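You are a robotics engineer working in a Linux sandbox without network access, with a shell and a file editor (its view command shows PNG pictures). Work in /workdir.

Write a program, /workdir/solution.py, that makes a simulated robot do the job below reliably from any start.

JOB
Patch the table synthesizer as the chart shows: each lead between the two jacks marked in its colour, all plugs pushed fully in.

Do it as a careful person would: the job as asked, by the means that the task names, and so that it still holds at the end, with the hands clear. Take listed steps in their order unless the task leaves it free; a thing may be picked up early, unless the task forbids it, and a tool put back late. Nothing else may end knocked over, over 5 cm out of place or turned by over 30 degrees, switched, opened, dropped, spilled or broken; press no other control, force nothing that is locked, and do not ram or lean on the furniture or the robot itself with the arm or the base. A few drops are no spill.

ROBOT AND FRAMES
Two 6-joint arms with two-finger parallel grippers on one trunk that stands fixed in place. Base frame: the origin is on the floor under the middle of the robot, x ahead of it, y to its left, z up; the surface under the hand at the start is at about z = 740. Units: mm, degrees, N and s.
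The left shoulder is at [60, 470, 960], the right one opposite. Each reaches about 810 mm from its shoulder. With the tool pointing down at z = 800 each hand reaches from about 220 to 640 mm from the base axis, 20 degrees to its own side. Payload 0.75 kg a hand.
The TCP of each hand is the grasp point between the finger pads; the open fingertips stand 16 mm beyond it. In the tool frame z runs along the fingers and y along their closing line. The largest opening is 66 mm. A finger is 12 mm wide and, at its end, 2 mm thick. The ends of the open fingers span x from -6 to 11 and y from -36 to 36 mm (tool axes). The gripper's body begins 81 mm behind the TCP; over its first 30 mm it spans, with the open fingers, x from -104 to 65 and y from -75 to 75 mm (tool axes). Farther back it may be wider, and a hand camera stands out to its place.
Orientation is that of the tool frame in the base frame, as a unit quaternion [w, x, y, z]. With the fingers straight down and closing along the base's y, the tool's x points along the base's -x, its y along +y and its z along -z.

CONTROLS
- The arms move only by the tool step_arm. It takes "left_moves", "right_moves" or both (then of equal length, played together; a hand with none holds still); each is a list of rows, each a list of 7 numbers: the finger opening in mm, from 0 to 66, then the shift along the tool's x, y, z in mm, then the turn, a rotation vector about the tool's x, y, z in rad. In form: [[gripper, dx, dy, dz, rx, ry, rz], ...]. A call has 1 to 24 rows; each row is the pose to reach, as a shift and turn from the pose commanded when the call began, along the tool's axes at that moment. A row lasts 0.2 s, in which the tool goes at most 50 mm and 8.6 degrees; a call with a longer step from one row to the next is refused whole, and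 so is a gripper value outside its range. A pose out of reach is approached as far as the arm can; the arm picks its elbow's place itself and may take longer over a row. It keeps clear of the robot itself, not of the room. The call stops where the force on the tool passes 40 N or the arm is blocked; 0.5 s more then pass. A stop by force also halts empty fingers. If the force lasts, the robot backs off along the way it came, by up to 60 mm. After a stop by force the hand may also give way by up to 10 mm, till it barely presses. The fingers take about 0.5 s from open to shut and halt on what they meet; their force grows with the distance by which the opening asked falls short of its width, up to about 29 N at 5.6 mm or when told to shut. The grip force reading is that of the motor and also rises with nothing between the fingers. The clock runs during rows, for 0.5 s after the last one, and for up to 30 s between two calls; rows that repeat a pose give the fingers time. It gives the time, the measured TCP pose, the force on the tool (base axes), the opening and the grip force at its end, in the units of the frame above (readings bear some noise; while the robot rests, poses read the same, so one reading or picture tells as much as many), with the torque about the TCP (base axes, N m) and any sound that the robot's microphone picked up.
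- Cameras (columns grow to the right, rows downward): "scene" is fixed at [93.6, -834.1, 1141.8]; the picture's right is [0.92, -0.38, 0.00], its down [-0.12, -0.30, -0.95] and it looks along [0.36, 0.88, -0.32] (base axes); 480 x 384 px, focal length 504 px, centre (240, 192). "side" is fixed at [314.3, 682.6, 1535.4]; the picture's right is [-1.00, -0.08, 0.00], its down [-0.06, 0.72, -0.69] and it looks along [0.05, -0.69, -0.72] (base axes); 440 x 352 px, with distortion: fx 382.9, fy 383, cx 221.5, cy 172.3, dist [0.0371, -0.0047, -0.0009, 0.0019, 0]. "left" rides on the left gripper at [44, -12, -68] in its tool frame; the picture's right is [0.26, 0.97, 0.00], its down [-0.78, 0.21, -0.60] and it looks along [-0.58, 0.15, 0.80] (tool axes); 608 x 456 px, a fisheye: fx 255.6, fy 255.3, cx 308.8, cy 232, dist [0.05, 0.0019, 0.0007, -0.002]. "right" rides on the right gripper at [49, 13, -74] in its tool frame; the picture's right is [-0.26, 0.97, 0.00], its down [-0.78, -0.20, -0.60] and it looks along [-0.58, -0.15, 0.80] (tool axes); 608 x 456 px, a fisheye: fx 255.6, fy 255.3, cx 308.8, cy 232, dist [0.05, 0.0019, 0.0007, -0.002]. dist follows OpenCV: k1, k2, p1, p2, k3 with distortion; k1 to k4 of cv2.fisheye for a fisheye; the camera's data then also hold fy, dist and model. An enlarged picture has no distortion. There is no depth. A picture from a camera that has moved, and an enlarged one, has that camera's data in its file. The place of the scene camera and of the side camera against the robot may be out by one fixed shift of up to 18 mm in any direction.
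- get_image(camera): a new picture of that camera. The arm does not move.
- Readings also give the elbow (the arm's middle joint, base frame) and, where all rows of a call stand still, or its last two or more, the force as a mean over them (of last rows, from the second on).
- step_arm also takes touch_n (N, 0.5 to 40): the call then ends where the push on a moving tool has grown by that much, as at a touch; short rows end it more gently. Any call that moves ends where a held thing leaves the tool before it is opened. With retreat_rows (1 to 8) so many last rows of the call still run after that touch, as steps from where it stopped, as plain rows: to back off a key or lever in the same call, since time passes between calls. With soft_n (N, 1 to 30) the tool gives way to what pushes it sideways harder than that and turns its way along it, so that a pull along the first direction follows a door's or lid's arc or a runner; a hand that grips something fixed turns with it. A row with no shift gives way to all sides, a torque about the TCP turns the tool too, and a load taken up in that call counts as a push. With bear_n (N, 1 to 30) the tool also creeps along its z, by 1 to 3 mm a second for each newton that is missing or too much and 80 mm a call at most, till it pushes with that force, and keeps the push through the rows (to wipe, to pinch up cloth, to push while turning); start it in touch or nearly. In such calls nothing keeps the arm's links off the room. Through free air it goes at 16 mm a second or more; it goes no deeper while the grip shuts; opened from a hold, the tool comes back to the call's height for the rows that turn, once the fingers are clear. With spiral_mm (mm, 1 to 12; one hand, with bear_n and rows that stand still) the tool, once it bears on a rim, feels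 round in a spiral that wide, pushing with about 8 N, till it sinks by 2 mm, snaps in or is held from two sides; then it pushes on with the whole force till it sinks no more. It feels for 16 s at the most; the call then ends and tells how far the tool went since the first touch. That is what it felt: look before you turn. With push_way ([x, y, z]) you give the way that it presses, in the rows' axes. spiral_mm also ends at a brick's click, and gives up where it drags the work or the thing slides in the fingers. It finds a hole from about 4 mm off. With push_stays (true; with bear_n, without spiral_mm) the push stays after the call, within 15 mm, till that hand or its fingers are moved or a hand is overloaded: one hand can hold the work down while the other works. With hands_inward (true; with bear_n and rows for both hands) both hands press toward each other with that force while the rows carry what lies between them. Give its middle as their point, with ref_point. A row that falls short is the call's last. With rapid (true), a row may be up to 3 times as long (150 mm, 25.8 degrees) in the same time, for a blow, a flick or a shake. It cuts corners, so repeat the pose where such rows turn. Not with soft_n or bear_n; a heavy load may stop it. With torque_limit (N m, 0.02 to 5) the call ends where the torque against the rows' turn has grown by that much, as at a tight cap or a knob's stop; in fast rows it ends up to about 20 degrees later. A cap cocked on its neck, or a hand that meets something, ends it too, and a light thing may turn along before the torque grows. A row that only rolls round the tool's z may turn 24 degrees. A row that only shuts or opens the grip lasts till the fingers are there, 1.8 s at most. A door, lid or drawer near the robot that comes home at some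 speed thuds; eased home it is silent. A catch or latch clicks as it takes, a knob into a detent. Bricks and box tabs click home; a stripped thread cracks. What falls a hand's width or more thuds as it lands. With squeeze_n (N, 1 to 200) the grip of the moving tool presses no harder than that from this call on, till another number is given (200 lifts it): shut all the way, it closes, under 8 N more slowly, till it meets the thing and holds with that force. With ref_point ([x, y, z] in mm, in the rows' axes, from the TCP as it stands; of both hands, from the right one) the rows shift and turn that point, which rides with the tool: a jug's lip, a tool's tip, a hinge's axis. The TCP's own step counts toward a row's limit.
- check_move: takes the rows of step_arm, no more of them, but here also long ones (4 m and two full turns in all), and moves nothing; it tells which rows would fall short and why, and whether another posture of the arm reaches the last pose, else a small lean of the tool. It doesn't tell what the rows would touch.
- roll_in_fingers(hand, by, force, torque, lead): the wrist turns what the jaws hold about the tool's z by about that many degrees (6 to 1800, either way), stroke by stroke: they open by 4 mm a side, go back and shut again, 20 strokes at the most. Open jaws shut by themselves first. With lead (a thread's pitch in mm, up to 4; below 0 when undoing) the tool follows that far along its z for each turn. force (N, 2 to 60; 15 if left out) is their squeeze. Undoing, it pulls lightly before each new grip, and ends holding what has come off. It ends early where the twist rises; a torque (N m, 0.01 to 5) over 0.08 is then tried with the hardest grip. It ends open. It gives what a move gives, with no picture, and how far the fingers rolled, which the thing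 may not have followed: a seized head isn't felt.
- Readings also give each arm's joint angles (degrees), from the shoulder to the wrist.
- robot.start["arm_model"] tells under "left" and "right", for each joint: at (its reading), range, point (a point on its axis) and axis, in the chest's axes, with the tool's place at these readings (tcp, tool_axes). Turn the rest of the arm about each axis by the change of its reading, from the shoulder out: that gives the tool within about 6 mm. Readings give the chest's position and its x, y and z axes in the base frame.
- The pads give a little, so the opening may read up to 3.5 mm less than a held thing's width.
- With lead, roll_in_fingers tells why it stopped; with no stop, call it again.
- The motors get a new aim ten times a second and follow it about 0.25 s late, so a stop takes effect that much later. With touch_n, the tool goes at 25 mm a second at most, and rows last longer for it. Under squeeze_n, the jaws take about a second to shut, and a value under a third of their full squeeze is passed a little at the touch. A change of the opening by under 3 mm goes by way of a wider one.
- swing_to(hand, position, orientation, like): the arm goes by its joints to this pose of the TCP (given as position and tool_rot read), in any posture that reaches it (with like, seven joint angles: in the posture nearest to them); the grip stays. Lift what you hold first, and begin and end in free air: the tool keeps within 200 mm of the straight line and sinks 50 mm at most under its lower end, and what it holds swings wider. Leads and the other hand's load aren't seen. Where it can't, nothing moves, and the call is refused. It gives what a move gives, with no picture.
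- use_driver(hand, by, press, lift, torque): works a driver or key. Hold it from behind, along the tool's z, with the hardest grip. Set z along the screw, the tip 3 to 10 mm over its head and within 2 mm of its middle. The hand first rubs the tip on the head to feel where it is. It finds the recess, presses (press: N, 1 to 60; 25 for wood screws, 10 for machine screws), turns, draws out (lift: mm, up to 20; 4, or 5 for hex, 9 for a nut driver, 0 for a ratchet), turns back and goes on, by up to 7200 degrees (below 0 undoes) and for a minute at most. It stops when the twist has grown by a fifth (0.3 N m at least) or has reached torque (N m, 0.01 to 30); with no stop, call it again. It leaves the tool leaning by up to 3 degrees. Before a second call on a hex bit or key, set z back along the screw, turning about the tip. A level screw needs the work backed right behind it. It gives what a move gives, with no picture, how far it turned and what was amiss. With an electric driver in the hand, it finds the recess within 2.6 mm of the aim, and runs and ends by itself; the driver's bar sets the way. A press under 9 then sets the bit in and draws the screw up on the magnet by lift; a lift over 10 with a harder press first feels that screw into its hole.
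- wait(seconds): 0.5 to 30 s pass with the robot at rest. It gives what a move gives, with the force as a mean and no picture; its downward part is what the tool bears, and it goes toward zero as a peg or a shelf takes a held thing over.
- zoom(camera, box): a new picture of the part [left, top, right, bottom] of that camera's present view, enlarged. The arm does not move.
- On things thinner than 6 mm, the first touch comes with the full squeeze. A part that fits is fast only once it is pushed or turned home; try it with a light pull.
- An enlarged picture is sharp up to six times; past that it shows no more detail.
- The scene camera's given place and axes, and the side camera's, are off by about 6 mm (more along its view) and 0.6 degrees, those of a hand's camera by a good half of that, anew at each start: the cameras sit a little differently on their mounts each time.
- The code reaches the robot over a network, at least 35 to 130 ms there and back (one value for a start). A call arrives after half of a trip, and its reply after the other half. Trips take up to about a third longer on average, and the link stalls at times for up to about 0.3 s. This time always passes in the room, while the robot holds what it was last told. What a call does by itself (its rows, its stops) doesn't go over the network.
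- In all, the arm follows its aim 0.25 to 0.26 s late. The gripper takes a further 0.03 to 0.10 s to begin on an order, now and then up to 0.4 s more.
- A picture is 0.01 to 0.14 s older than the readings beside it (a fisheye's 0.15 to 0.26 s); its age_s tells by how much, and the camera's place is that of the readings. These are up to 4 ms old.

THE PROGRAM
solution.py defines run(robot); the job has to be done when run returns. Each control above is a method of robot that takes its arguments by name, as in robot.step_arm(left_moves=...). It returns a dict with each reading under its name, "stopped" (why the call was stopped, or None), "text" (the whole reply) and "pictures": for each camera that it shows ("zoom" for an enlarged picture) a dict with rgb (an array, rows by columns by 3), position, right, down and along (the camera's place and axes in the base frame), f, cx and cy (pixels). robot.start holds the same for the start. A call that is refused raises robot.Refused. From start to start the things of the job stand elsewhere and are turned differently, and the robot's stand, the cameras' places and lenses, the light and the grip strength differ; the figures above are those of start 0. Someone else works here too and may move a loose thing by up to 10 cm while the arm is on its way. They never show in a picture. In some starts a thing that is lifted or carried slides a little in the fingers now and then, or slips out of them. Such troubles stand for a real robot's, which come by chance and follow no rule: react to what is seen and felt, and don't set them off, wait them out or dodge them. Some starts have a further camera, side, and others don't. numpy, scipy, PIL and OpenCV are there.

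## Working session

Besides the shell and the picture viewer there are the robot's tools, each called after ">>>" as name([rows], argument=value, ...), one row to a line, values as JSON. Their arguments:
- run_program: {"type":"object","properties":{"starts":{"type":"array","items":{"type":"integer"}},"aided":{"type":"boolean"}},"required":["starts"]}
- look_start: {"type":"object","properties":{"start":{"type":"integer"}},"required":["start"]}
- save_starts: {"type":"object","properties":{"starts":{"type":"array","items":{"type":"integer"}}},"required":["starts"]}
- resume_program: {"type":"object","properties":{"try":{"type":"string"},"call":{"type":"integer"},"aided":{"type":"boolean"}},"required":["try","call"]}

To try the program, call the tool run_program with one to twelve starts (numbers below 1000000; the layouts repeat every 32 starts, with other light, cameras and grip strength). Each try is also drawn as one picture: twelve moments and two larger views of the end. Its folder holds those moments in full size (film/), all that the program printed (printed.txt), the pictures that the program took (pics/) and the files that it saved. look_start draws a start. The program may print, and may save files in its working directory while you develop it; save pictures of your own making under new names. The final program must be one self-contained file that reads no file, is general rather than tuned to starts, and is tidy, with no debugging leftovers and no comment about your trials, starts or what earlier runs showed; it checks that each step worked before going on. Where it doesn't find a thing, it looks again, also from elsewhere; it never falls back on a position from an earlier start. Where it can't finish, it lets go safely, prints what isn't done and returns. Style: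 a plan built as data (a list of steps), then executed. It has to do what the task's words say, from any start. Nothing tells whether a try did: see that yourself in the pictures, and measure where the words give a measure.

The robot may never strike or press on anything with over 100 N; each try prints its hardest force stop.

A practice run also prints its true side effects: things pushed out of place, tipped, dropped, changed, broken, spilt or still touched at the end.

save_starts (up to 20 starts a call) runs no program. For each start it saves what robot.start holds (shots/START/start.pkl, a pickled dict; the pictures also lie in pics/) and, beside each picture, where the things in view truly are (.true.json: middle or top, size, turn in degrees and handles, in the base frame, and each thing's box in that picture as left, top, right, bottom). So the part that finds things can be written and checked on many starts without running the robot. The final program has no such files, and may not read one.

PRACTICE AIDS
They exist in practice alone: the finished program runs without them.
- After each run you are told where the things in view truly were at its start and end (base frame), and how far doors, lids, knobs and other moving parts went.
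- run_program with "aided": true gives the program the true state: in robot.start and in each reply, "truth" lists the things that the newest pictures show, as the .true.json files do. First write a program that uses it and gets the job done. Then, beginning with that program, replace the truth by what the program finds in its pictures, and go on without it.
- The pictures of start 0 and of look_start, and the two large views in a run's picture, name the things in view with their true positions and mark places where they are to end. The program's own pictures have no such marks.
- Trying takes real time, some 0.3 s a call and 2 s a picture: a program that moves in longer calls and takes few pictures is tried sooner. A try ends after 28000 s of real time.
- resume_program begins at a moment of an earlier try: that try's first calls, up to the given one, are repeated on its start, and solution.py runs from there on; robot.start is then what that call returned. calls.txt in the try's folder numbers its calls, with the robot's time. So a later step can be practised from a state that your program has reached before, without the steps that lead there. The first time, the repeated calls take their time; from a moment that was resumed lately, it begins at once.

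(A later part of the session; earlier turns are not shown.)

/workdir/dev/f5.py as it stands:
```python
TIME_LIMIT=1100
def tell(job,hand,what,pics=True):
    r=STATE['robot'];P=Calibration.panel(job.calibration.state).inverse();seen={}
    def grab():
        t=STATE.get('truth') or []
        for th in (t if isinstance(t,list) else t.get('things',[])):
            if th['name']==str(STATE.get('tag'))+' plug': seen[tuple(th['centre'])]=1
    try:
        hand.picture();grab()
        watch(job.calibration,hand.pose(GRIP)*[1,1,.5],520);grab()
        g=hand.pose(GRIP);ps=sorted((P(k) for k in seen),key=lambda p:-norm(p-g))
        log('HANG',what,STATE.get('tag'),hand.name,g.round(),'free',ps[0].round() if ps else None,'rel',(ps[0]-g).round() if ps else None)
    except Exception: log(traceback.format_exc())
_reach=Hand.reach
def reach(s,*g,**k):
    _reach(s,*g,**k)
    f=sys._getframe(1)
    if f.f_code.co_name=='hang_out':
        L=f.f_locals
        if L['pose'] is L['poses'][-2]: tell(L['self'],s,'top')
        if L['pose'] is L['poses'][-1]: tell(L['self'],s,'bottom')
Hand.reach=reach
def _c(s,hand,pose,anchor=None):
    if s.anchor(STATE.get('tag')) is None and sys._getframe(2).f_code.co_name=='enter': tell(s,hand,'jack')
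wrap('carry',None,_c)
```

```bash
cd /workdir && cat src/70_job.py | head -420
```

```text
# ---------------------------------------------------------------- the job

# Looks over the table: the x and y looked at, facing, lean and distance; y and facing count toward the hand's side.
LOOKS = [(50, 275, 90, 0, 230), (20, 195, -90, 20, 230), (-85, 90, 0, 20, 230), (50, 70, 0, 12, 270),
         (-100, 200, -40, 5, 230), (170, 170, -30, 10, 280), (50, 420, 90, 0, 260)]
OVERVIEWS = [(-10, 20, -10, 20, 290), (-30, 120, -10, 10, 320), (30, -60, -20, 30, 320), (-90, 0, 0, 5, 300)]
POSTURES = [(-80, 30, 0, 20, 210), (0, 60, -60, 5, 200), (-10, 30, -25, 42, 150), (0, 70, 40, 15, 190)]
INSPECTIONS = [(0, 70, 0, 20, 330), (0, 70, -20, 50, 330), (0, 70, -50, 25, 300), (0, 70, 30, 25, 300)]
PLAY = 1.9  # how far short of home a plug that is home may seem to stand
SHIFTS = (0.5, 1.5, 5, 15, 50)  # how far the synthesizer may have been pushed, the likeliest first
# Tries at seating a plug: the side from which it comes, which changes in case it trapped a lead, and the pushes (down, aside).
SEATINGS = [(180, [(10, 0), (15, 0)]), (55, [(10, 0), (15, 0)]), (-55, [(10, 0), (15, 3), (15, -3), (21, 0)])]


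class Job:
    def __init__(self, robot):
        self.calibration, self.bench = Calibration(), Bench()
        self.calibration.state[:3] = 450, 0, 740 - TABLE
        self.hands = [Hand(robot, name, self.calibration) for name in ("left", "right")]
        self.active, self.parked = self.hands[0], set()
        self.patches = {}  # colour: its two jacks
        self.whereabouts = {}  # colour: about where a loose plug is to be expected
        self.sureness = {}  # colour: how much that spot looked like a plug
        self.crossings = set()
        self.misses = []  # where the hands have lately reached for a plug in vain

    # ------------------------------------------------------------ getting about

    def travel(self, hand, *goals, height=OVERHEAD, **options):
        """Goes up to this height, across, and down through the goals."""
        near = norm((hand.pose.p - goals[0].p)[:2]) < 40 and abs(hand.angles_for(goals[0])[5] - hand.angles[5]) < 1.5
        hand.reach(*([] if near else [raised(hand.pose, height), raised(goals[0], height)]), *goals, rest=1, **options)

    def park(self, hand):
        if hand not in self.parked:
            aside = Pose(tool_axes(10 * hand.side), [340, 450 * hand.side, 990])
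            self.travel(hand, Calibration.panel(self.calibration.state).inverse() @ aside)
            self.parked.add(hand)

    def use(self, hand):
        """Makes room for this hand."""
        self.park(self.other(hand))
        self.parked.discard(hand)
        self.active = hand

    def other(self, hand):
        return self.hands[hand is self.hands[0]]

    def look(self, hand, x, y, facing, lean, distance, z=0, **options):
        """A picture of a place; y and the facing count toward the hand's own side."""
        eye = hand.mount.p + distance * unit([-0.13, 0, 1])
        pose = self.bench.roughly(hand, (x, y * hand.side, z), facing * hand.side, lean, eye)
        if pose is not None:
            self.use(hand)
            self.travel(hand, pose, **options)
        return hand.picture()

    # ------------------------------------------------------------ finding things

    def take_bearings(self, hand, view, shifts=SHIFTS[:2]):
        return hand.take_bearings(view, np.delete(JACKS, list(self.bench.seated), 0), shifts)

    def find_panel(self, hand, **options):
        """Looks for the jacks wherever they may have got to and, if too few of them show, near where they were."""
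        for shifts in (SHIFTS, SHIFTS[:3]):
            for look in OVERVIEWS:
                if self.take_bearings(hand, self.look(hand, *look, **options), shifts):
                    return
        raise Setback("the synthesizer's jacks are not to be seen")

    def calibrate(self, hand):
        """Measures the arm's errors against the panel, and the camera's place against the fingertips."""
        self.find_panel(hand, opening=50)
        sightings = [hand.sight_fingertips() for look in POSTURES if self.take_bearings(hand, self.look(hand, *look, height=0))]
        clarity, grip = max(sightings, key=lambda sighting: sighting[0], default=(0, None))
        if len(sightings) < 3 or clarity < 0.35:
            raise Setback(f"the {hand.name} hand could not be measured against the panel")
        hand.learn_mount(grip)

    def survey(self, hand):
        """Notes which leads lie on this hand's side, and which lie on top of others."""
        self.look(hand, 50, 320, 90, 0, 330, TABLE, opening=66, height=0)
        for x in (-45, 145):
            view = hand.picture(np.array([x, 300 * hand.side, TABLE]), 230)
            fields = colour_fields(view, hand.hidden(view), darkness=0.7)
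            self.crossings |= crossings(fields)
            for colour, field in fields.items():
                for score, spot, _ in spot_plugs(view, field, self.plausible(view, colour)):
                    score *= np.clip(extent_at(view, field, spot) / 80, 0.4, 1)  # a plug has a lead on it
                    if score > self.sureness.get(colour, 0):
                        self.sureness[colour], self.whereabouts[colour] = score, spot

    def read_chart(self):
        readings = []
        for hand in (self.active, self.other(self.active)):
            for aside, distance in ((0, 430), (20, 390), (-70, 480)):
                x, y, z = self.bench.chart.p
                self.look(hand, x, y * hand.side + aside, -10, 60, distance, z + 10, opening=66)
                view = hand.picture(self.bench.chart.p, np.array([300, 200]))
                chart = locate_chart(view, self.bench.chart)
                if chart is not None:
                    self.bench.chart = chart
                    readings.append(ink_misfits(view, chart, hand.hidden(view)))
                    self.patches = patches_from(np.ma.masked_invalid(readings).mean(0).filled(1))
                if self.patches:
                    return
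        raise Setback("the chart could not be read")

    def plausible(self, view, colour):
        """A test of whether a loose plug could lie at a spot, with nothing like it on the line of sight."""
        seated = [JACKS[jack] + z * UP for jack, other in self.bench.seated.items() if alike(colour, other) for z in (7, 20)]
        others = np.array([*seated, *(KNOBS + 7 * UP if colour == "black" else []), *self.bench.chart(CHART_MARKS)])
        return lambda spot: (-230 < spot[0] < 320 and abs(spot[1]) < 520
                             and norm(np.cross(others - spot, unit(spot - view.pose.p))).min() > 8)

    def close_up(self, hand, spot, colour):
        """The plugs of this colour in an enlarged picture of a spot, the picture and its field. Notes their neighbours too."""
        distance = norm(spot - hand.pose(hand.mount.p))
        view = hand.picture(spot, int(np.clip(80 * hand.lens.focal[0] / distance, 70, 200)))
        fields = colour_fields(view, hand.hidden(view))
        self.bench.loose = {name: find_plugs(view, fields[name], self.plausible(view, name), name == "black") for name in fields}
        return self.bench.loose[colour], view, fields[colour]

    def plugs_in_view(self, hand, view, colour, expected):
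        """The loose plugs of this colour that a picture shows, each checked in an enlarged one."""
        views, checked, clear = [view], [], 0
        if np.mean(view.rgb.min(2) > 245) > 0.05:  # an enlarged picture is less overexposed
            views.append(hand.picture(expected, 230))
        spots = [find for each in views for find in
                 spot_plugs(each, colour_fields(each, hand.hidden(each), [colour])[colour], self.plausible(each, colour))]
        for _, spot, _ in sorted(spots, key=lambda find: norm((find[1] - expected)[:2]) / 600 - find[0])[:2 + 2 * len(views)]:
            if clear < len(self.open_jacks(colour)) and all(norm(np.cross(spot - other, unit(spot - view.pose.p))) > 15
                                                            for other in checked):
                plugs = [plug for plug in self.close_up(hand, spot, colour)[0] if plug.support > SURE]
                checked += [spot, *(plug.middle for plug in plugs)]
                clear += sum(plug.support > 0.7 for plug in plugs)
                yield from plugs

    def search(self, colour):
        """A hand and a loose plug of this colour that it can take; None if no look shows one."""
        def distance(point, hand, look):
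            return norm(point[:2] * [1, hand.side] - look[:2])

        expected, anchor, options = self.whereabouts.get(colour, np.zeros(3)), self.anchor(colour), []
        looks = [pair for pair in itertools.product(self.hands, LOOKS) if anchor is None or distance(JACKS[anchor], *pair) < 260]
        for count, (hand, look) in enumerate(sorted(looks, key=lambda pair: distance(expected, *pair))):
            view, middle = self.look(hand, *look, opening=66), np.array([look[0], look[1] * hand.side, 0])
            if look[1] < FLANK:
                self.take_bearings(hand, view)
            for plug in self.plugs_in_view(hand, view, colour, np.clip(expected, middle - 90, middle + 90)):
                misses = sum(norm(plug.middle - spot) < 15 for spot in self.misses)
                for taker in self.hands:
                    cost = self.bench.grasp(taker, plug)[0] + 11 * misses ** 2
                    if anchor is None or cost < 45:
                        cost += 150 * (1 - plug.support) ** 2 + 10 * (self.jack_for(taker, colour) is None) + (taker is not hand)
                        options.append((cost, (taker, plug)))
            if cheapest(options)[0] < 22 + 7 * count:
                break
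        return cheapest(options)[1]

    def open_jacks(self, colour):
        return [jack for jack in self.patches[colour] if jack not in self.bench.seated]

    def anchor(self, colour):
        """The jack that holds this lead's other plug, if any."""
        return next((jack for jack in self.patches.get(colour, ()) if jack in self.bench.seated), None)

    def effort(self, hand, jack, held=None):
        """The cost of seating a plug in this jack, with some reach to spare."""
        slant = min(slant_of(held), SLANT) if held else SLANT
        return self.bench.facing(hand, held_at(slant - 2), jack)[0]

    def jack_for(self, hand, colour, held=None):
        """The open jack of this colour that suits the hand best; None if the other hand had better do it."""
        jacks = self.open_jacks(colour)
        rival = min(self.effort(self.other(hand), jack) for jack in jacks)
        if len(jacks) == 2:
            jacks = [jack for jack in jacks if FLANK - JACKS[jack, 1] * hand.side < SPAN or rival > 25]
        options = [(self.effort(hand, jack, held), jack) for jack in jacks]
        return cheapest((cost - JACKS[jack] @ [0.13, 0.1 * hand.side, 0], jack) for cost, jack in options if cost < rival + 25)[1]

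    def landing(self, hand, colour, jack):
        """A free place beside the synthesizer for the second plug of a lead whose first goes into this jack."""
        others = [spot for other, spot in self.whereabouts.items() if other != colour and self.open_jacks(other)]
        places = [np.array([x, (FLANK + 60) * hand.side, TABLE]) for x in range(10, 81, 10)]
        return min(places, key=lambda place: abs(place[0] - JACKS[jack, 0]) / 3
                   + sum(max(75 - norm(place - spot), 0) for spot in others))

    # ------------------------------------------------------------ handling plugs

    def sight(self, hand, plug, colour):
        """The plug as a new, enlarged picture shows it; None if it is not there."""
        found, view, field = self.close_up(hand, plug.middle, colour)
        seen = cheapest((norm(near.middle - plug.middle) - 40 * near.support, near) for near in found)[1]
        clear = seen is not None and seen.support > 0.6 and colour != "black"
        return seen if clear else plug_by_edges(view, field, plug, seen or plug)

    def approach(self, hand, plug, colour):
        """Brings the open fingers just short of the plug. Gives the pose that grips it and the plug as seen from there."""
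        self.use(hand)
        for count in range(5):
            pose = self.bench.grasp(hand, plug)[1]
            if pose is None:
                break
            standoff = pose.shifted(-32 * pose.R[:, 2])
            if norm(standoff.p - hand.pose.p) < 12 and np.abs(hand.angles_for(standoff) - hand.angles).max() < 0.4:
                return pose, plug
            self.travel(hand, standoff.shifted(25 * UP), standoff, opening=32)
            before = plug
            plug = self.sight(hand, plug, colour) or next(self.plugs_in_view(hand, hand.picture(), colour, plug.middle), None)
            if plug is None:
                raise Setback("the plug is not where it was seen")
            if count and norm(plug.middle - before.middle) < 3 and angle_between(plug.axis, before.axis) < 8:
                return pose.shifted(plug.middle - before.middle), plug
        raise Setback("the plug is out of reach")

    def straddle(self, hand, pose):
        """Brings the open fingers round a plug. Where they fall short it urges them on, but does not leave them pressing."""
        hand.reach(pose, pace=8, push=0 * UP)
        pose = pose.shifted(min(hand.pose(GRIP)[2] - pose(GRIP)[2], 0) * UP)
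        if norm(hand.pose(GRIP) - pose(GRIP)) > 1.8:
            hand.move(pose, pace=8, push=np.clip(pose(GRIP) - hand.pose(GRIP), -2, [2, 2, -1]))
        if hand.force[2] > 10:
            hand.move(hand.pose, push=-2 * UP)

    def pick(self, hand, plug, colour):
        """Grips the plug and lifts it. Gives how it lies in the fingers."""
        pose, plug = self.approach(hand, plug, colour)
        hand.reach(pose.shifted(-18 * pose.R[:, 2]), opening=AJAR, pace=12)
        self.straddle(hand, pose)
        for _ in range(2 if plug.axis[2] < -0.3 else 0):  # a plug on its tip slides when the hand meets its lead
            now = self.sight(hand, plug, colour) or plug
            ray = now.middle - hand.pose(hand.mount.p)
            slide = now.middle - plug.middle - ray * (now.middle - plug.middle)[2] / ray[2]
            if not 2.5 < norm(slide) < 25:
                break
            pose, plug = pose.shifted(slide), Plug(plug.middle + slide, plug.axis)
            self.straddle(hand, pose)
        self.bench.loose.clear()
        self.grip(hand)
        if plug.axis[2] < -0.85 and ground_under(plug.middle) == 0:
            self.draw_up(hand)
        else:
            hand.move(hand.pose.shifted(25 * UP - 10 * pose.R[:, 2]), pace=20)
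        self.check_grip(hand)
        return held_at(angle_between(pose.R[:, 2], plug.axis) * np.sign(pose.R[:, 0] @ plug.axis))

    def pull_out(self, hand, jack, proud=0.0):
        """Draws out the plug that stands in this jack, so many mm short of home. Gives how it lies in the fingers."""
        facing = self.bench.facing(hand, held_at(SLANT), jack)[1]
        if facing is None:
            raise Setback("the jack is out of reach")
        pose = upright(held_at(SLANT), facing, JACKS[jack] + (BODY - PIN + proud) * UP)
        standoff = pose.shifted(-35 * pose.R[:, 2])
        self.use(hand)
        self.travel(hand, pose.shifted(-100 * pose.R[:, 2]), standoff, opening=AJAR)
        self.check_bearings(hand, standoff)
        self.straddle(hand, pose)
        self.grip(hand)
        self.bench.seated.pop(jack, None)
        self.draw_up(hand)
        return self.held_plug(hand, held_at(SLANT))

    def draw_up(self, hand):
        """Pulls the held plug out of a jack, in short steps since it jams unless the pull is straight."""
        start, heard, force, height = hand.pose, set(hand.heard), 2, 0
        self.calibration.allow_shift(1)
        while height < PIN - BODY:
            if force > 42:
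                raise Setback("the plug is stuck")
            wiggle = 2.5 * (force > 6) * heading(35 * force)
            hand.move(start.shifted((height + 6) * UP), pace=3, push=min(force, 22) * UP + wiggle, squeeze_n=200)
            self.check_grip(hand)
            before, height = height, hand.pose(GRIP)[2] - start(GRIP)[2]
            force += 4 * (height < before + 2)
        hand.move(start.shifted(40 * UP), pace=15)
        hand.heard = heard

    def grip(self, hand):
        hand.move(opening=0, squeeze_n=200)
        self.check_grip(hand)

    def check_grip(self, hand):
        if not hand.holds_plug():
            raise Setback(f"the fingers stand {hand.gap} mm apart, which is not a plug")

    def carry(self, hand, pose, anchor=None):
        """Takes the held plug to this pose. It keeps the anchor ahead of the fingers, lest the lead wind round them."""
        goals = [raised(pose, CARRYING), pose]
        if anchor is not None:
            start, end = (np.array([hand.pose(GRIP), pose(GRIP)]) - JACKS[anchor]) * [1, 1, 0]
            gate = goals[0].shifted(50 * np.cross(UP, pose.R[:, 1]) - end)
            if (start @ pose.R[:, 1]) * (end @ pose.R[:, 1]) < 0 and np.isfinite(hand.strain(gate)):
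                goals.insert(0, gate)
        self.travel(hand, *goals, height=CARRYING, pace=32)
        self.check_grip(hand)
        self.check_bearings(hand, pose)

    def hang_out(self, hand, x, y):
        """Lifts the lead by the held plug till it hangs free, and lowers it at this place."""
        here = hand.pose(GRIP)
        places = [(*here[:2], HANGING), (x, y, HANGING), (x, y, CARRYING + 10)]
        if here[1] * hand.side < FLANK - 100:
            places[:1] = [(*here[:2], CARRYING), (FRONT - 40, here[1], HANGING), (FRONT - 40, y, HANGING)]
        poses = [self.bench.roughly(hand, place, -20 * hand.side, SLANT) for place in places]
        for pose in poses:
            if pose is not None:
                hand.reach(pose, pace=30)

    def turn_plug(self, hand, anchor):
        """Loosens the grip and wipes the plug's tail over the synthesizer's edge, so that its pin swings down."""
        ledge = self.bench.ledge(hand, anchor)
        if ledge is None:
            raise Setback("the synthesizer's edge is out of reach")
        edge, facing = ledge

        def at(x, z):
            return placed(tool_axes(facing, 20), edge + x * heading(facing) + z * UP)

        self.carry(hand, at(-13, 100))
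        hand.reach(at(-13, 35), pace=32)
        hand.move(at(-12, 12), squeeze_n=4, rest=1)
        hand.move(at(-11, -3), at(-9, -12), at(-7, -21), at(-4.5, -22), pace=6, push=0 * UP)
        hand.move(at(-16, -20), squeeze_n=200, pace=6)
        hand.move(at(-20, 50))

    def make_ready(self, hand, held, anchor):
        """Turns the held plug till it points the way to go in. Gives how it then lies in the fingers."""
        for _ in range(2):
            if slant_of(held) > SLANTS[1]:
                self.turn_plug(hand, anchor)
                held = self.held_plug(hand, held_at(SLANT))
        self.check_slant(held)
        return held

    def check_slant(self, held):
        if not SLANTS[0] - 5 < slant_of(held) < SLANTS[1] + 6:
            raise Setback("the plug lies askew in the fingers")

    def check_bearings(self, hand, pose):
        """Makes sure that the hand is at this pose, even if the synthesizer has been moved."""
        if not self.take_bearings(hand, hand.picture()):
            self.find_panel(hand)
            self.travel(hand, pose)

    def held_plug(self, hand, expected):
        """How the plug lies in the fingers. Where the picture is unclear, what was expected counts for more."""
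        self.check_grip(hand)
        view = hand.picture(hand.pose(HINGE), 170)
        held = find_held_plug(view, hand.mount, expected, 10)
        if held.support < 0.5:
            same, turned = find_held_plug(view, hand.mount, expected, 2), find_held_plug(view, hand.mount, held_at(70), 25)
            held = cheapest([(-held.support, held), (-same.support - 0.04, same), (0.08 - turned.support, turned)])[1]
        if held.support < 0.3:
            raise Setback("no plug shows between the fingers")
        return held

    def ease_in(self, hand, held, facing, mouth):
        """Sets the pin on a jack's mouth and presses lightly. Tells whether it sank in."""
        hand.move(upright(held, facing, mouth + 3 * UP), pace=3)
        tip, force, drag = np.zeros(3), 2, 0
        while force < 8 and drag < 9:
            push = np.r_[-np.clip(1.5 * tip[:2], -2.5, 2.5), -force - drag]
            hand.move(upright(held, facing, mouth + (min(tip[2], 0) - 1) * UP), pace=3, push=push)
            tip = hand.pose(held.at(PIN)) - mouth
            if tip[2] < -2.5:
                return True
            if tip[2] > 0.8:  # a lead bears the hand up
                drag += 1.5
            else:
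                force *= 1.37
        return False

    def enter(self, hand, held, jack, anchor, side=180):
        """Brings the pin into this jack from one side. Gives the pose of the hand in which the plug would be home."""
        facing = self.bench.facing(hand, held, jack, anchor)[1]
        if facing is None:
            raise Setback("the jack is out of reach")
        before = upright(held, facing, JACKS[jack] + 18 * heading(facing + side) + 32 * UP)
        self.carry(hand, before, anchor)
        for offset in [0, 0] + [heading(angle) for angle in (0, 120, 240)]:
            hand.reach(before, upright(held, facing, JACKS[jack] + 8 * UP), pace=15, rest=1)
            self.take_bearings(hand, hand.picture())
            held = self.held_plug(hand, held)
            self.check_slant(held)
            if self.ease_in(hand, held, facing, JACKS[jack] + offset):
                return upright(held, facing, JACKS[jack] + offset + (BODY - PIN) * UP)
            hand.move(hand.pose.shifted(15 * UP), pace=15, push=0 * UP)
            self.calibration.allow_shift(0.7)
        raise Setback("the pin would not enter its jack")

    def seat(self, hand, held, jack, colour):
        """Pushes the held plug into this jack till it snaps home, and lets go."""
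        for side, pushes in SEATINGS:
            hand.heard.discard("snap")
            home = self.enter(hand, held, jack, self.anchor(colour), side)
            for force, wiggle in pushes:
                hand.move(home, pace=3, push=np.array([wiggle, -wiggle * hand.side, -force]))
                if "snap" in hand.heard:
                    self.bench.seated[jack] = colour
                    self.let_go(hand)
                    return
            if (HINGE - held.middle) @ held.axis > BEHIND + 5:  # held so deep that the fingertips meet the panel first
                held = self.pull_out(hand, jack, self.let_go(hand) - home(GRIP)[2])
            else:
                self.draw_up(hand)
            hand.move(raised(hand.pose, CARRYING), pace=25)
            held = self.held_plug(hand, held)
        raise Setback("the plug would not snap home")

    def let_go(self, hand, force=0):
        """Eases the hand's push down to this force, opens it and backs off. Gives the height at which it opened."""
        hand.move(hand.pose, push=-force * UP)
        height = hand.pose(GRIP)[2]
        hand.move(opening=AJAR)
        back = hand.pose.shifted(-90 * hand.pose.R[:, 2])
        hand.move(back, back.shifted(30 * UP), pace=25)
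        return height

    def lay_down(self, hand, colour, facing=0):
```

```bash
cd /workdir && cat src/70_job.py | tail -n +421; cat src/80_run.py
```

```text
        """Lays the held plug on the table near the synthesizer."""
        pose = self.bench.resting_place(hand, self.anchor(colour), facing)
        if pose is None or not hand.creep(at_height(hand.pose, CARRYING), at_height(pose, CARRYING), pose):
            hand.creep(at_height(hand.pose, LOW))
        if colour is not None:
            self.whereabouts[colour] = hand.pose(GRIP)
        self.let_go(hand)

    def hand_over(self, hand, held, colour):
        """Stands the plug loosely in a free jack, from which the other hand takes it."""
        taker, anchor = self.other(hand), self.anchor(colour)
        near = JACKS[self.open_jacks(colour)].mean(0) if anchor is not None else [FRONT, 60 * hand.side, 0]
        leads = [ends for other, ends in self.patches.items() if not self.open_jacks(other)]
        jack = cheapest((self.effort(hand, jack, held) + self.effort(taker, jack) + norm(JACKS[jack] - near) / 30
                         + 30 * sum(hindrance(ends, jack) for ends in leads), jack)
                        for jack in range(len(JACKS)) if jack not in self.bench.seated)[1]
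        if jack is None:
            raise Setback("no free jack is within reach of both hands")
        if anchor is None:
            self.hang_out(hand, FRONT - 30, JACKS[jack, 1] + 100 * hand.side)
        home = self.enter(hand, held, jack, anchor)
        for force in (1, 4, 7):
            hand.move(home.shifted(3.5 * UP), pace=3, push=-force * UP)
            if hand.pose(GRIP)[2] - home(GRIP)[2] < 7:
                break
        proud = self.let_go(hand, 1.5) - home(GRIP)[2]
        self.whereabouts[colour] = JACKS[jack]
        return taker, self.pull_out(taker, jack, np.clip(proud, 0, 9))

    def hand_for(self, jack):
        return min(self.hands, key=lambda hand: self.effort(hand, jack) - hand.side * JACKS[jack, 1] / 5)

    def take(self, colour):
        """Takes a loose plug of this lead or, failing that, its seated one. Gives the hand and how the plug lies in it."""
        anchor, found = self.anchor(colour), self.search(colour)
        if found is None and anchor is None:
            raise Setback("no loose plug was found within reach")
        if found is None:
            hand = self.hand_for(anchor)
            return hand, self.pull_out(hand, anchor)
        hand, plug = found
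        self.whereabouts[colour] = plug.middle
        self.misses.append(plug.middle)
        held = self.pick(hand, plug, colour)
        self.misses.clear()
        if slant_of(held) < 0:
            self.lay_down(hand, colour, -90 * hand.side)
            raise Setback("the plug first had to be laid within easier reach")
        if slant_of(held) <= SLANTS[1]:
            held = self.held_plug(hand, held)
        return hand, self.make_ready(hand, held, anchor)

    def plug_in(self, colour):
        """Seats a plug of this lead."""
        hand, held = self.take(colour)
        if self.jack_for(hand, colour, held) is None:
            hand, held = self.hand_over(hand, held, colour)
        jack = self.jack_for(hand, colour, held)
        if jack is None:
            raise Setback("the jack is out of reach")
        if self.anchor(colour) is None:
            self.whereabouts[colour] = self.landing(hand, colour, jack)
            self.hang_out(hand, *self.whereabouts[colour][:2] - [ARCH, 0])
            held = self.make_ready(hand, self.held_plug(hand, held), None)
        self.seat(hand, held, jack, colour)

    # ------------------------------------------------------------ the steps of the plan

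    def patch(self, colour):
        """Seats both plugs of this lead."""
        for _ in range(3):
            if self.open_jacks(colour):
                self.plug_in(colour)
            if any("pop" in hand.heard for hand in self.hands):
                self.inspect()
        if self.open_jacks(colour):
            raise Setback("one end is still loose")

    def heights_of_plugs(self, hand, jacks):
        """How far short of home the plugs in these jacks stand; infinite for those that are gone."""
        steps, fits = np.arange(-1.5, 12, 0.25), []
        for look in INSPECTIONS:
            if self.take_bearings(hand, self.look(hand, *look, opening=66)):
                view = hand.picture(np.array([0, look[1] * hand.side, BODY]), 200)
                self.take_bearings(hand, view)
                fields = colour_fields(view, hand.hidden(view))
                fits.append([standing_in(view, fields[self.bench.seated[jack]], jack, steps) for jack in jacks])
                fit = np.linalg.norm(np.maximum(fits, 0), axis=0) - 0.01 * np.abs(steps)
                heights = np.where(fit.max(1) > 0.23, steps[fit.argmax(1)], np.inf)
                if len(fits) > 1 and heights.max() < PLAY and fit.max(1).min() > 0.3:
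                    break
        if not fits:
            self.find_panel(hand)
            raise Setback("the plugs could not be inspected")
        return heights

    def inspect(self):
        """Strikes off the plugs that have come out, and seats anew those that stand proud."""
        heights = {}
        for hand in (self.active, self.other(self.active)):
            hand.heard.clear()
            jacks = [jack for jack in self.bench.seated if JACKS[jack, 1] * hand.side > 0]
            if jacks:
                heights.update(zip(jacks, self.heights_of_plugs(hand, jacks)))
        for jack, height in heights.items():
            if height > PLAY:
                colour, hand = self.bench.seated.pop(jack), self.hand_for(jack)
                self.whereabouts[colour] = JACKS[jack]
                if np.isfinite(height):
                    self.seat(hand, self.pull_out(hand, jack, height), jack, colour)

    def recover(self, colour):
        """Frees the working hand: lays down a plug that it holds and turns out of any lead that holds it."""
        hand = self.active
        with contextlib.suppress(Setback):
            self.check_grip(hand)
            self.draw_up(hand)
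            self.lay_down(hand, colour)
        if hand.opening == 0:
            self.let_go(hand)
        clear = self.bench.roughly(hand, raised(hand.pose, OVERHEAD)(GRIP), -(15 + self.bench.veer) * hand.side, 10)
        if clear is not None:
            hand.move(raised(hand.pose, CARRYING))
            hand.move(clear)

    def order(self):
        """The colours: leads that lie on top before those below, and far jacks before the leads in front of them."""
        harm = {(first, then): 9 * ((first, then) in self.crossings)
                + sum(hindrance(self.patches[first], jack) for jack in self.patches[then])
                for first, then in itertools.permutations(self.patches, 2)}
        return min(itertools.permutations(self.patches), key=lambda order: sum(map(harm.get, itertools.combinations(order, 2))))


# ---------------------------------------------------------------- the plan

VEERS = (0, 0, 45, -45, 0, 25)  # one for each try at a step
ROUNDS = 3
TIME_LIMIT = 3600  # seconds after which no further try begins


def execute(robot, job, plan):
    """Carries out the steps, each a function and its arguments. Tells whether all of them worked."""
    worked = []
    for step, *arguments in plan:
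        for job.bench.veer in VEERS:
            if job.active.reply["clock"] > TIME_LIMIT and step != job.park:
                return False
            try:
                worked.append(step(*arguments))
                break
            except (Setback, robot.Refused) as setback:
                print(step.__name__, *arguments, "-", setback)
                with contextlib.suppress(robot.Refused):
                    job.recover(arguments[0] if step == job.patch else None)
    return len(worked) == len(plan)


def run(robot):
    job = Job(robot)
    preparation = [(step, hand) for hand in job.hands for step in (job.calibrate, job.survey)] + [(job.read_chart,)]
    if execute(robot, job, preparation):
        patching = [(job.patch, colour) for colour in job.order()] + [(job.inspect,)]
        for _ in range(ROUNDS):
            if any(job.open_jacks(colour) for colour in COLOURS):
                execute(robot, job, patching)
    execute(robot, job, [(job.park, hand) for hand in job.hands])
    undone = [colour for colour in COLOURS if not job.patches or job.open_jacks(colour)]
    print("Not patched: " + ", ".join(undone) if undone else "All leads are patched.")
```

```bash
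cd /workdir && cat src/30_plug.py; sed -n 1,40p src/20_panel.py
```

```text
# ---------------------------------------------------------------- the plugs

# For each colour: the range of its hue in degrees, and the saturations at which it begins and is full.
PALETTE = {"red": (-8, 9, 0.15, 0.5), "orange": (16, 34, 0.35, 0.62), "yellow": (43, 75, 0.1, 0.4),
           "green": (105, 160, 0.12, 0.42), "blue": (200, 238, 0.2, 0.52), "purple": (255, 295, 0.1, 0.38),
           "pink": (305, 345, 0.05, 0.2)}
COLOURS = [*PALETTE, "black"]
PALE = ("yellow", "pink")  # these turn white in strong light
BODY, RADIUS, PIN, TAIL = 13.0, 6.0, 27.0, 23.0  # from the body's middle to its ends, side, tip and tail
SURE = 0.55  # the support from which a fit counts as a plug


def alike(one, other):
    """Whether a plug of one colour could be taken for one of the other."""
    return "black" in (one, other) or (COLOURS.index(one) - COLOURS.index(other) + 1) % len(PALETTE) < 3


def colour_cast(rgb):
    """The gains of red, green and blue that tint the picture's greys warm or cool."""
    some = rgb[::4, ::4].reshape(-1, 3)
    some = np.float32(np.r_[some[(some.max(1) > 40) & (some.max(1) < 250)], np.ones((100, 3))])
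    some /= some.mean(1, keepdims=True)
    greyness = some.min(1) / some.max(1) * (np.abs(some[:, 1] - 1) < 0.08)
    return np.median(some[greyness > np.clip(np.quantile(greyness, 0.9) - 0.2, 0.5, 0.7)], 0)


def exposure(rgb):
    """How near each channel is to the level at which this picture cuts it off, from 0 to 1."""
    return np.float32(rgb) / np.maximum(cv2.blur(rgb, (3, 3)).max((0, 1)), 220)


def balanced_hsv(rgb):
    """Hue, saturation and value without the picture's cast. An overexposed channel is brighter than it reads."""
    cast, glare = colour_cast(rgb), np.clip((exposure(rgb) - 0.94) / 0.045, 0, 1)
    neutral = cv2.GaussianBlur(rgb / cast / 255, (0, 0), 0.7)
    palest = neutral + glare * (neutral.max(2, keepdims=True) - neutral)
    reddest = np.dstack([palest[..., 0] * max(cast[0], 1.06) ** glare[..., 0], neutral[..., 1:]])
    return cv2.cvtColor(reddest, cv2.COLOR_RGB2HSV)[..., 0], *cv2.split(cv2.cvtColor(palest, cv2.COLOR_RGB2HSV))[1:]


def square(pixels):
    return np.ones((int(pixels) // 2 * 2 + 3,) * 2)


def bleached(rgb, coloured, scale):
    """The overexposed strips, no wider than a plug, that run along these coloured pixels."""
    white = np.uint8(np.sum(cv2.GaussianBlur(exposure(rgb), (0, 0), 0.7) > 0.95, 2) > 1)
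    strips = cv2.connectedComponents(cv2.morphologyEx(white, cv2.MORPH_TOPHAT, square(14 * scale)))[1]
    contact = np.bincount(strips.ravel(), cv2.dilate(np.uint8(coloured), square(2)).ravel())
    return (strips > 0) & (np.bincount(strips.ravel()) < 6 * scale * contact)[strips]


def colour_fields(view, hidden, colours=COLOURS, darkness=0.4):
    """For each colour, how much each pixel looks like a lead of it, from 0 to 1. NaN is unseen.

    A black lead is taken to be darker than its backdrop by at least the part `darkness`.
    """
    hue, saturation, value = balanced_hsv(view.rgb)
    chroma, scale, fields = saturation * value, view.focal[0] / (view.pose.p[2] - TABLE), {}
    for colour in colours:
        if colour == "black":
            backdrop = np.where(hidden | (chroma > 0.2), np.median(value[~hidden]), value)
            backdrop = cv2.morphologyEx(backdrop, cv2.MORPH_OPEN, square(4 * scale))
            backdrop = cv2.morphologyEx(backdrop, cv2.MORPH_CLOSE, square(32 * scale))
            dark = np.maximum(1 - value / (backdrop + 1e-3), 0) * np.clip((0.05 + 0.25 * value - chroma) / 0.03, 0, 1) * ~hidden
            dark = cv2.morphologyEx(cv2.morphologyEx(dark, cv2.MORPH_OPEN, square(scale)), cv2.MORPH_CLOSE, square(4 * scale))
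            darkest = cv2.dilate(cv2.blur(dark, square(4 * scale).shape), square(14 * scale))
            field = np.clip((dark / np.clip(darkest, darkness, 0.7) - 0.55) / 0.25, 0, 1)
        else:
            low, high, faint, full = PALETTE[colour]
            if colour == "pink":  # it is deeper and redder in the shade
                high = high + 6 * np.clip((saturation - 0.35) / 0.1, 0, 1) * (saturation < 0.62)
            off = np.abs((hue - (low + high) / 2 + 180) % 360 - 180) - (high - low) / 2
            field = np.clip(1 - off / 6, 0, 1) * np.clip((np.minimum(saturation, chroma / 0.12) - faint) / (full - faint), 0, 1)
            strongest = cv2.dilate(chroma * (field > 0.5), square(view.focal[0] / 60))
            field = np.minimum(1.5 * field, 1) * np.clip(chroma / np.maximum(0.75 * strongest, 0.05), 0, 1)
            if colour in PALE:
                field = np.maximum(field, bleached(view.rgb, field > 0.3, scale))
            sheen = (exposure(view.rgb).max(2) > 0.88) & (off < 20) & (saturation > 0.03)
            field = np.where(sheen, cv2.morphologyEx(field, cv2.MORPH_CLOSE, square(9 * scale)), field)
        fields[colour] = np.where(hidden, np.float32("nan"), field)
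    return fields


def crossings(fields):
    """The pairs of colours (lower, upper) where one lead lies across another's plugs, and so cuts it in pieces."""
    shadows = cv2.dilate(np.uint8(np.any([fields[colour] > 0.5 for colour in PALETTE], 0)), np.ones((17, 17)))
    pieces = {}
    for colour, field in fields.items():
        labels = cv2.connectedComponents(cv2.erode(np.uint8(field > 0.8), np.ones((2, 2))))[1]
        areas = np.bincount(labels.ravel(), 1 - 1.3 * (colour == "black") * shadows.ravel())
        pieces[colour] = labels * (areas[labels] > 60)
    halos = {colour: cv2.dilate(np.uint8(labels > 0), np.ones((9, 9))) for colour, labels in pieces.items()}
    ends = {colour: cv2.dilate(cv2.erode(np.uint8(labels > 0), np.ones((11, 11))), np.ones((99, 99))) * labels
            for colour, labels in pieces.items()}
    cuts = {(a, b): len(np.unique(pieces[a][halos[b] * pieces[a] > 0])) for a in fields for b in fields}
    return {(a, b) for a, b in cuts if cuts[a, b] > cuts[b, a] and np.any(ends[a] * halos[b])}


def turned_outline(view, middle, axis, sides, rims):
    """The outline of a turned part, as pairs of pixels: a point on it and one 1 mm outside.

    Sides are (place along the axis, radius); rims also tell which way they face and at what angles to sample.
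    """
    middle, axis = middle[..., None, :], unit(axis)[..., None, :]
    sight = middle - view.pose.p
    side = unit(np.cross(axis, sight))
    across, forward = np.cross(side, axis), np.cross(unit(sight), side)
    along, radii = np.transpose(sides)[..., None]
    points = [middle + axis * along + side * radii * sign for sign in (1, -1)]
    normals = [side * sign + 0 * along for sign in (1, -1)]
    for place, radius, facing, degrees in rims:
        cos, sin = np.cos(np.radians(degrees))[:, None], np.sin(np.radians(degrees))[:, None]
        slant = np.sum(unit(sight + axis * place) * axis, -1, keepdims=True)
        points.append(middle + axis * place + radius * (side * cos - across * sin * facing * np.sign(slant)))
        normals.append(unit(side * cos * np.abs(slant) + forward * sin * facing))
    points, normals = np.concatenate(points, -2), np.concatenate(normals, -2)
    return view.project(np.stack([points, points + normals], -2))


def coloured_outline(view, middle, axis):
    sides = [(a, RADIUS) for a in np.linspace(-11, 11, 7)] + [(-16, 3.6), (-19, 3.15), (-22, 2.75), (-26, 2), (-29, 2)]
    rims = [(BODY, RADIUS, 1, (20, 32, 45, 58, 122, 135, 148, 160)), (-12.3, RADIUS, -1, (20, 30, 40, 140, 150, 160))]
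    return turned_outline(view, middle, axis, sides, rims)


def fine_outline(view, middle, axis):
    """The outline of a plug so near that its pin and the steps of its body show."""
    sides = ([(a, 1.75) for a in np.linspace(17, 24.5, 7)] + [(26, 1.3)] + [(a, RADIUS) for a in np.linspace(-11, 12, 10)]
             + [(a, 5.82 + 0.14 * a) for a in np.linspace(-22, -16, 5)])
    rims = [(PIN, 0.9, 1, (50, 75, 105, 130)), (BODY, RADIUS, 1, (20, 30, 40, 50, 60, 120, 130, 140, 150, 160)),
            (-12.3, RADIUS, -1, (15, 25, 35, 45, 135, 145, 155, 165)), (-TAIL, 2.6, -1, (25, 155))]
    return turned_outline(view, middle, axis, sides, rims)


class Plug:
    """A plug's place: the middle of its body and the direction of its pin."""

    def __init__(self, middle, axis, support=0.0):
        self.middle, self.axis, self.support = np.array(middle, float), unit(axis), support

    def at(self, along):
        return self.middle + np.multiply.outer(along, self.axis)


def standing_in(view, field, jack, heights):
    """How well the field shows a plug standing in this jack, for each of these heights above home."""
    middles = JACKS[jack] + np.outer(heights + BODY, UP)
    return contrast(np.nan_to_num(field), coloured_outline(view, middles, 0 * middles - UP), 0.5)


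def height_of(middles, axes):
    """How far the lowest points of plugs lie above the table or the panel."""
    ends = middles[..., None, :] + np.array([[-BODY], [BODY], [PIN]]) * axes[..., None, :]
    radii = np.array([RADIUS, RADIUS, 1]) * np.hypot(axes[..., :1], axes[..., 1:2])
    return np.min(ends[..., 2] - radii - ground_under(ends), -1)


def unrest(middles, axes):
    """How unlikely it is that plugs rest like this: sunk in, afloat or with the pin raised."""
    return 0.06 * np.tanh(np.abs(height_of(middles, axes)) / 20) + 0.2 * np.maximum(axes[..., 2], 0) ** 2


def plug_of(values):
    """The middle and the axis of plugs given as x, y, z, bearing and dip."""
    bearing, dip = values[..., 3], values[..., 4]
    return values[..., :3], np.stack([np.cos(bearing) * np.cos(dip), np.sin(bearing) * np.cos(dip), -np.sin(dip)], -1)


def spot_plugs(view, field, plausible):
    """The thick spots of the field at plausible places, the likeliest first: score, place and guesses at a plug."""
    thickness = cv2.distanceTransform(np.uint8(np.nan_to_num(field) > 0.5), cv2.DIST_L2, 5)
    cells, radii = peaks(cv2.GaussianBlur(thickness, (0, 0), 1), 1.8, 7)
    spots = view.on_level(cells[:, ::-1], RADIUS)
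    spots = np.where(ground_under(spots)[:, None] < 0, view.on_level(cells[:, ::-1], TABLE + RADIUS), spots)
    sizes = (radii + 0.5) * norm(spots - view.pose.p) / view.focal[0]
    dips, bearings, along = np.meshgrid((0, 0.4, 0.8, 1.2), np.arange(24) * np.pi / 12, (-7, 0, 7), indexing="ij")
    found = []
    for index in np.argsort(np.abs(sizes - 6.5)):
        spot, sight = spots[index], spots[index] - view.pose.p
        if not (3.8 < sizes[index] < 15 and plausible(spot)) or any(norm(spot - other[1]) < 8 for other in found):
            continue
        guesses = np.stack(np.broadcast_arrays(*spot, bearings, dips), -1)
        guesses[..., :3] += along[..., None] * plug_of(guesses)[1] + 18 * dips[..., None] * sight / sight[2]
        guesses = guesses.reshape(4, 72, 5)
        scores = contrast(field, coloured_outline(view, *plug_of(guesses)), 2.5)
        ahead = np.cos(guesses[..., 3] - guesses[0, np.argmax(scores.max(0)), 3]) > 0
        best = [guesses[range(4), np.argmax(scores + 9 * half, 1)] for half in (ahead, ~ahead)]
        found.append((scores.max(), spot, np.concatenate(best)))
        if len(found) == 25:
            break
    return sorted((find for find in found if find[0] > 0.38), key=lambda find: -find[0])


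def extent_at(view, field, spot):
    """How many mm the patch of the field that covers this spot measures across."""
    _, labels, boxes, _ = cv2.connectedComponentsWithStats(np.uint8(field > 0.5))
    column, row = np.int32(view.project(spot))
    return norm(boxes[labels[row, column], 2:4]) * norm(spot - view.pose.p) / view.focal[0]


def is_printed(view, plug):
    """Whether what seems a black plug is a jack's ring, which looks like one seen end-on, or a label."""
    ends = view.on_level(view.project(plug.at([-BODY, BODY])), 0)
    return abs(plug.axis @ unit(plug.middle - view.pose.p)) > 0.98 or np.all(np.abs(ends - [LABELS, 0, 0]) < [5, FLANK, 1])


def find_plugs(view, field, plausible, black):
    """The loose plugs that the field of an enlarged picture shows, the surest first."""
    def outline(values):
        return coloured_outline(view, *plug_of(values))

    starts = [guesses for _, _, guesses in spot_plugs(view, field, plausible)[:5]]
    if not starts:
        return []
    values = fit_outline(outline, field, np.concatenate(starts), [20, 20, 20, 0.4, 0.25], (5, 4, 3, 2, 1.5, 1, 0.7, 0.5))
    supports = contrast(field, outline(values), 0.35) - unrest(*plug_of(values))
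    plugs = []
    for index in np.argsort(-supports):
        middle, axis = plug_of(values[index])
        sight, height = middle - view.pose.p, height_of(middle, axis)
        if norm(sight) > 170 and abs(height) < 0.06 * -sight[2]:  # from afar the ground tells the distance better
            middle = middle - sight * height / sight[2]
        apart = [norm(np.cross(other.at([-8, 0, 8]) - middle, unit(sight))).min() > 8 for other in plugs]
        plug = Plug(middle, axis, min(supports[index] + 0.12 * black, 1))  # shadows blur a black plug's outline
        if supports[index] > 0.4 and all(apart) and plausible(middle) and not (black and is_printed(view, plug)):
            plugs.append(plug)
    return plugs


# ---------------------------------------------------------------- the synthesizer
# All work is done in the panel's frame: the origin is the middle of the jack field on the
# panel's face, x points to the knobs, y to the left and z up.

COLUMNS, ROWS = 6, 4
JACKS = np.array([[(1.5 - row) * 32, (2.5 - column) * 56, 0.0]
                  for column in range(COLUMNS) for row in range(ROWS)])
KNOBS = JACKS[::ROWS] + [39, 0, 0]
LABELS = 117.0  # the x of the dark labels behind the knobs
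TABLE, FRONT, BACK, FLANK = -55.5, -71.0, 124.0, 180.0
# The case and its two cheeks, each by two opposite corners.
CASE = np.array([[[FRONT, -FLANK, -999], [BACK, FLANK, 0]]]
                + [[[FRONT - 3.5, y, -999], [BACK + 3.5, y + 12, 3]] for y in (-FLANK, FLANK - 12)])


def ground_under(points):
    x, y = points[..., 0], points[..., 1]
    return np.where((x > FRONT) & (x < BACK) & (np.abs(y) < FLANK), 0, TABLE)


def outside(points, box):
    """How far each point lies outside a box given by two opposite corners."""
    beyond = np.maximum(box[0] - points, points - box[1])
    return norm(np.maximum(beyond, 0)) + np.minimum(beyond.max(-1), 0)


def ring_template(step, radii, shades, blur):
    n = int(radii[-1] / step)
    r = np.hypot(*np.mgrid[-4 * n - 1.5:4 * n + 2, -4 * n - 1.5:4 * n + 2]) * step / 4
    fine = np.float32(np.r_[shades, shades[-1]][np.searchsorted(radii, r)])
    return cv2.GaussianBlur(cv2.resize(fine, None, fx=0.25, fy=0.25, interpolation=cv2.INTER_AREA), (0, 0), blur / step)


def find_rings(view, margin, step):
    """Bearings and match scores of all that looks like a jack's printed ring near the panel."""
    grid = level_grid((-57 - margin, 57 + margin), (-149 - margin, 149 + margin), 0, step)
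    grey = cv2.cvtColor(view.rgb, cv2.COLOR_RGB2GRAY).astype(np.float32)
    pixels = view.project(grid)
    flat = sample(cv2.GaussianBlur(grey, (0, 0), 0.7), pixels)
    flat[::2, ::2] += 4  # keeps blank areas from matching by chance
```

```bash
cd /workdir/dev && cat f4.py; cat mk.sh; cat ed.py; cat sum.sh lg.sh mv.sh; diff f4.py f5.py
```

```text
TIME_LIMIT=1500
#!/bin/sh
cd /workdir; cat src/[0-8]*.py dev/dbg.py "$@" > solution.py && python3 -m py_compile solution.py
def sub(f,a,b,n=1):
    f='/workdir/src/'+f;s=open(f).read();assert s.count(a)>=1,(f,a);open(f,'w').write(s.replace(a,b) if n==0 else s.replace(a,b,n))
def between(f,a,b,new):
    f='/workdir/src/'+f;s=open(f).read();i=s.index(a);j=s.index(b,i) if b else len(s);open(f,'w').write(s[:i]+new+s[j:])
#!/bin/sh
# sum.sh run from to : compact story
W=200 sh lg.sh $1 ${2:-0} ${3:-9999} '<< search|>> seat|>> hand_over|>> pull_out|>> turn_plug|>> hang|SETBACK|<< ease_in|<< seat|>> find_panel' | sed 's/<< search \[\([a-z]*\)\] -> /@\1 /; s/ th[-0-9]* s\(0\...\|1.00\))\]$/ \1/; s/Plug(//; s/>> seat \[\(.\), .*th\([-0-9]*\).*), \([0-9]*\), [a-z]*\]/seat\3\1 th\2/; s/>> hand_over.*/RELAY/; s/>> pull_out \[\(.\), \([0-9]*\).*/pull\2\1/; s/[0-9]* >> turn_plug.*/turn/; s/[0-9]* >> hang.*/hang/; s/[0-9]* << ease_in.*-> \(.\).*/\1/; s/[0-9]* << seat.*/OK/; s/>> find_panel.*/FINDPANEL/; s/\([0-9][0-9]\)\.[0-9]*/\1/g' | tr '\n' ' ' | sed 's/ \([0-9]* @\)/\n\1/g'; echo
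#!/bin/sh
# lg.sh run from to [grep]
awk -v a=$2 -v b=$3 '{n=substr($1,2)+0; if(n>=a&&n<=b||substr($1,1,1)!="[")print}' /workdir/runs/$1/log.txt | sed 's/ lag \[[^]]*\]//; s/  */ /g; s/\[ /[/g; s/ \]/]/g; s/np.float64//; s/ cpu .*//; s/^\[\([0-9]*\) [^]]*\]/\1/' | grep -Ev "TEXT stops so far: [0-9]*(, the hardest at [0-9]* N)?$" | grep -E "${4:-.}" | cut -c1-${W:-170}
#!/bin/sh
W=210 sh lg.sh $1 $2 $3 "${4:- move |heard|SETBACK|>> |sight|held_plug|stop}" | sed "s/strain 0.0 //; s/array//; s/.pace.: //; s/'rest': 1,* *//; s/\(err \[[^]]*\]\) \[[^]]*\]/\1/; s/<< held_plug.*->/held/; s/<< sight.*->/sight/; s/\([0-9][0-9]\)\.[0-9]*/\1/g; s/'//g" | cut -c1-130
1c1,25
< TIME_LIMIT=1500
---
> TIME_LIMIT=1100
> def tell(job,hand,what,pics=True):
>     r=STATE['robot'];P=Calibration.panel(job.calibration.state).inverse();seen={}
>     def grab():
>         t=STATE.get('truth') or []
>         for th in (t if isinstance(t,list) else t.get('things',[])):
>             if th['name']==str(STATE.get('tag'))+' plug': seen[tuple(th['centre'])]=1
>     try:
>         hand.picture();grab()
>         watch(job.calibration,hand.pose(GRIP)*[1,1,.5],520);grab()
>         g=hand.pose(GRIP);ps=sorted((P(k) for k in seen),key=lambda p:-norm(p-g))
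>         log('HANG',what,STATE.get('tag'),hand.name,g.round(),'free',ps[0].round() if ps else None,'rel',(ps[0]-g).round() if ps else None)
>     except Exception: log(traceback.format_exc())
> _reach=Hand.reach
> def reach(s,*g,**k):
>     _reach(s,*g,**k)
>     f=sys._getframe(1)
>     if f.f_code.co_name=='hang_out':
>         L=f.f_locals
>         if L['pose'] is L['poses'][-2]: tell(L['self'],s,'top')
>         if L['pose'] is L['poses'][-1]: tell(L['self'],s,'bottom')
> Hand.reach=reach
> def _c(s,hand,pose,anchor=None):
>     if s.anchor(STATE.get('tag')) is None and sys._getframe(2).f_code.co_name=='enter': tell(s,hand,'jack')
> wrap('carry',None,_c)
```

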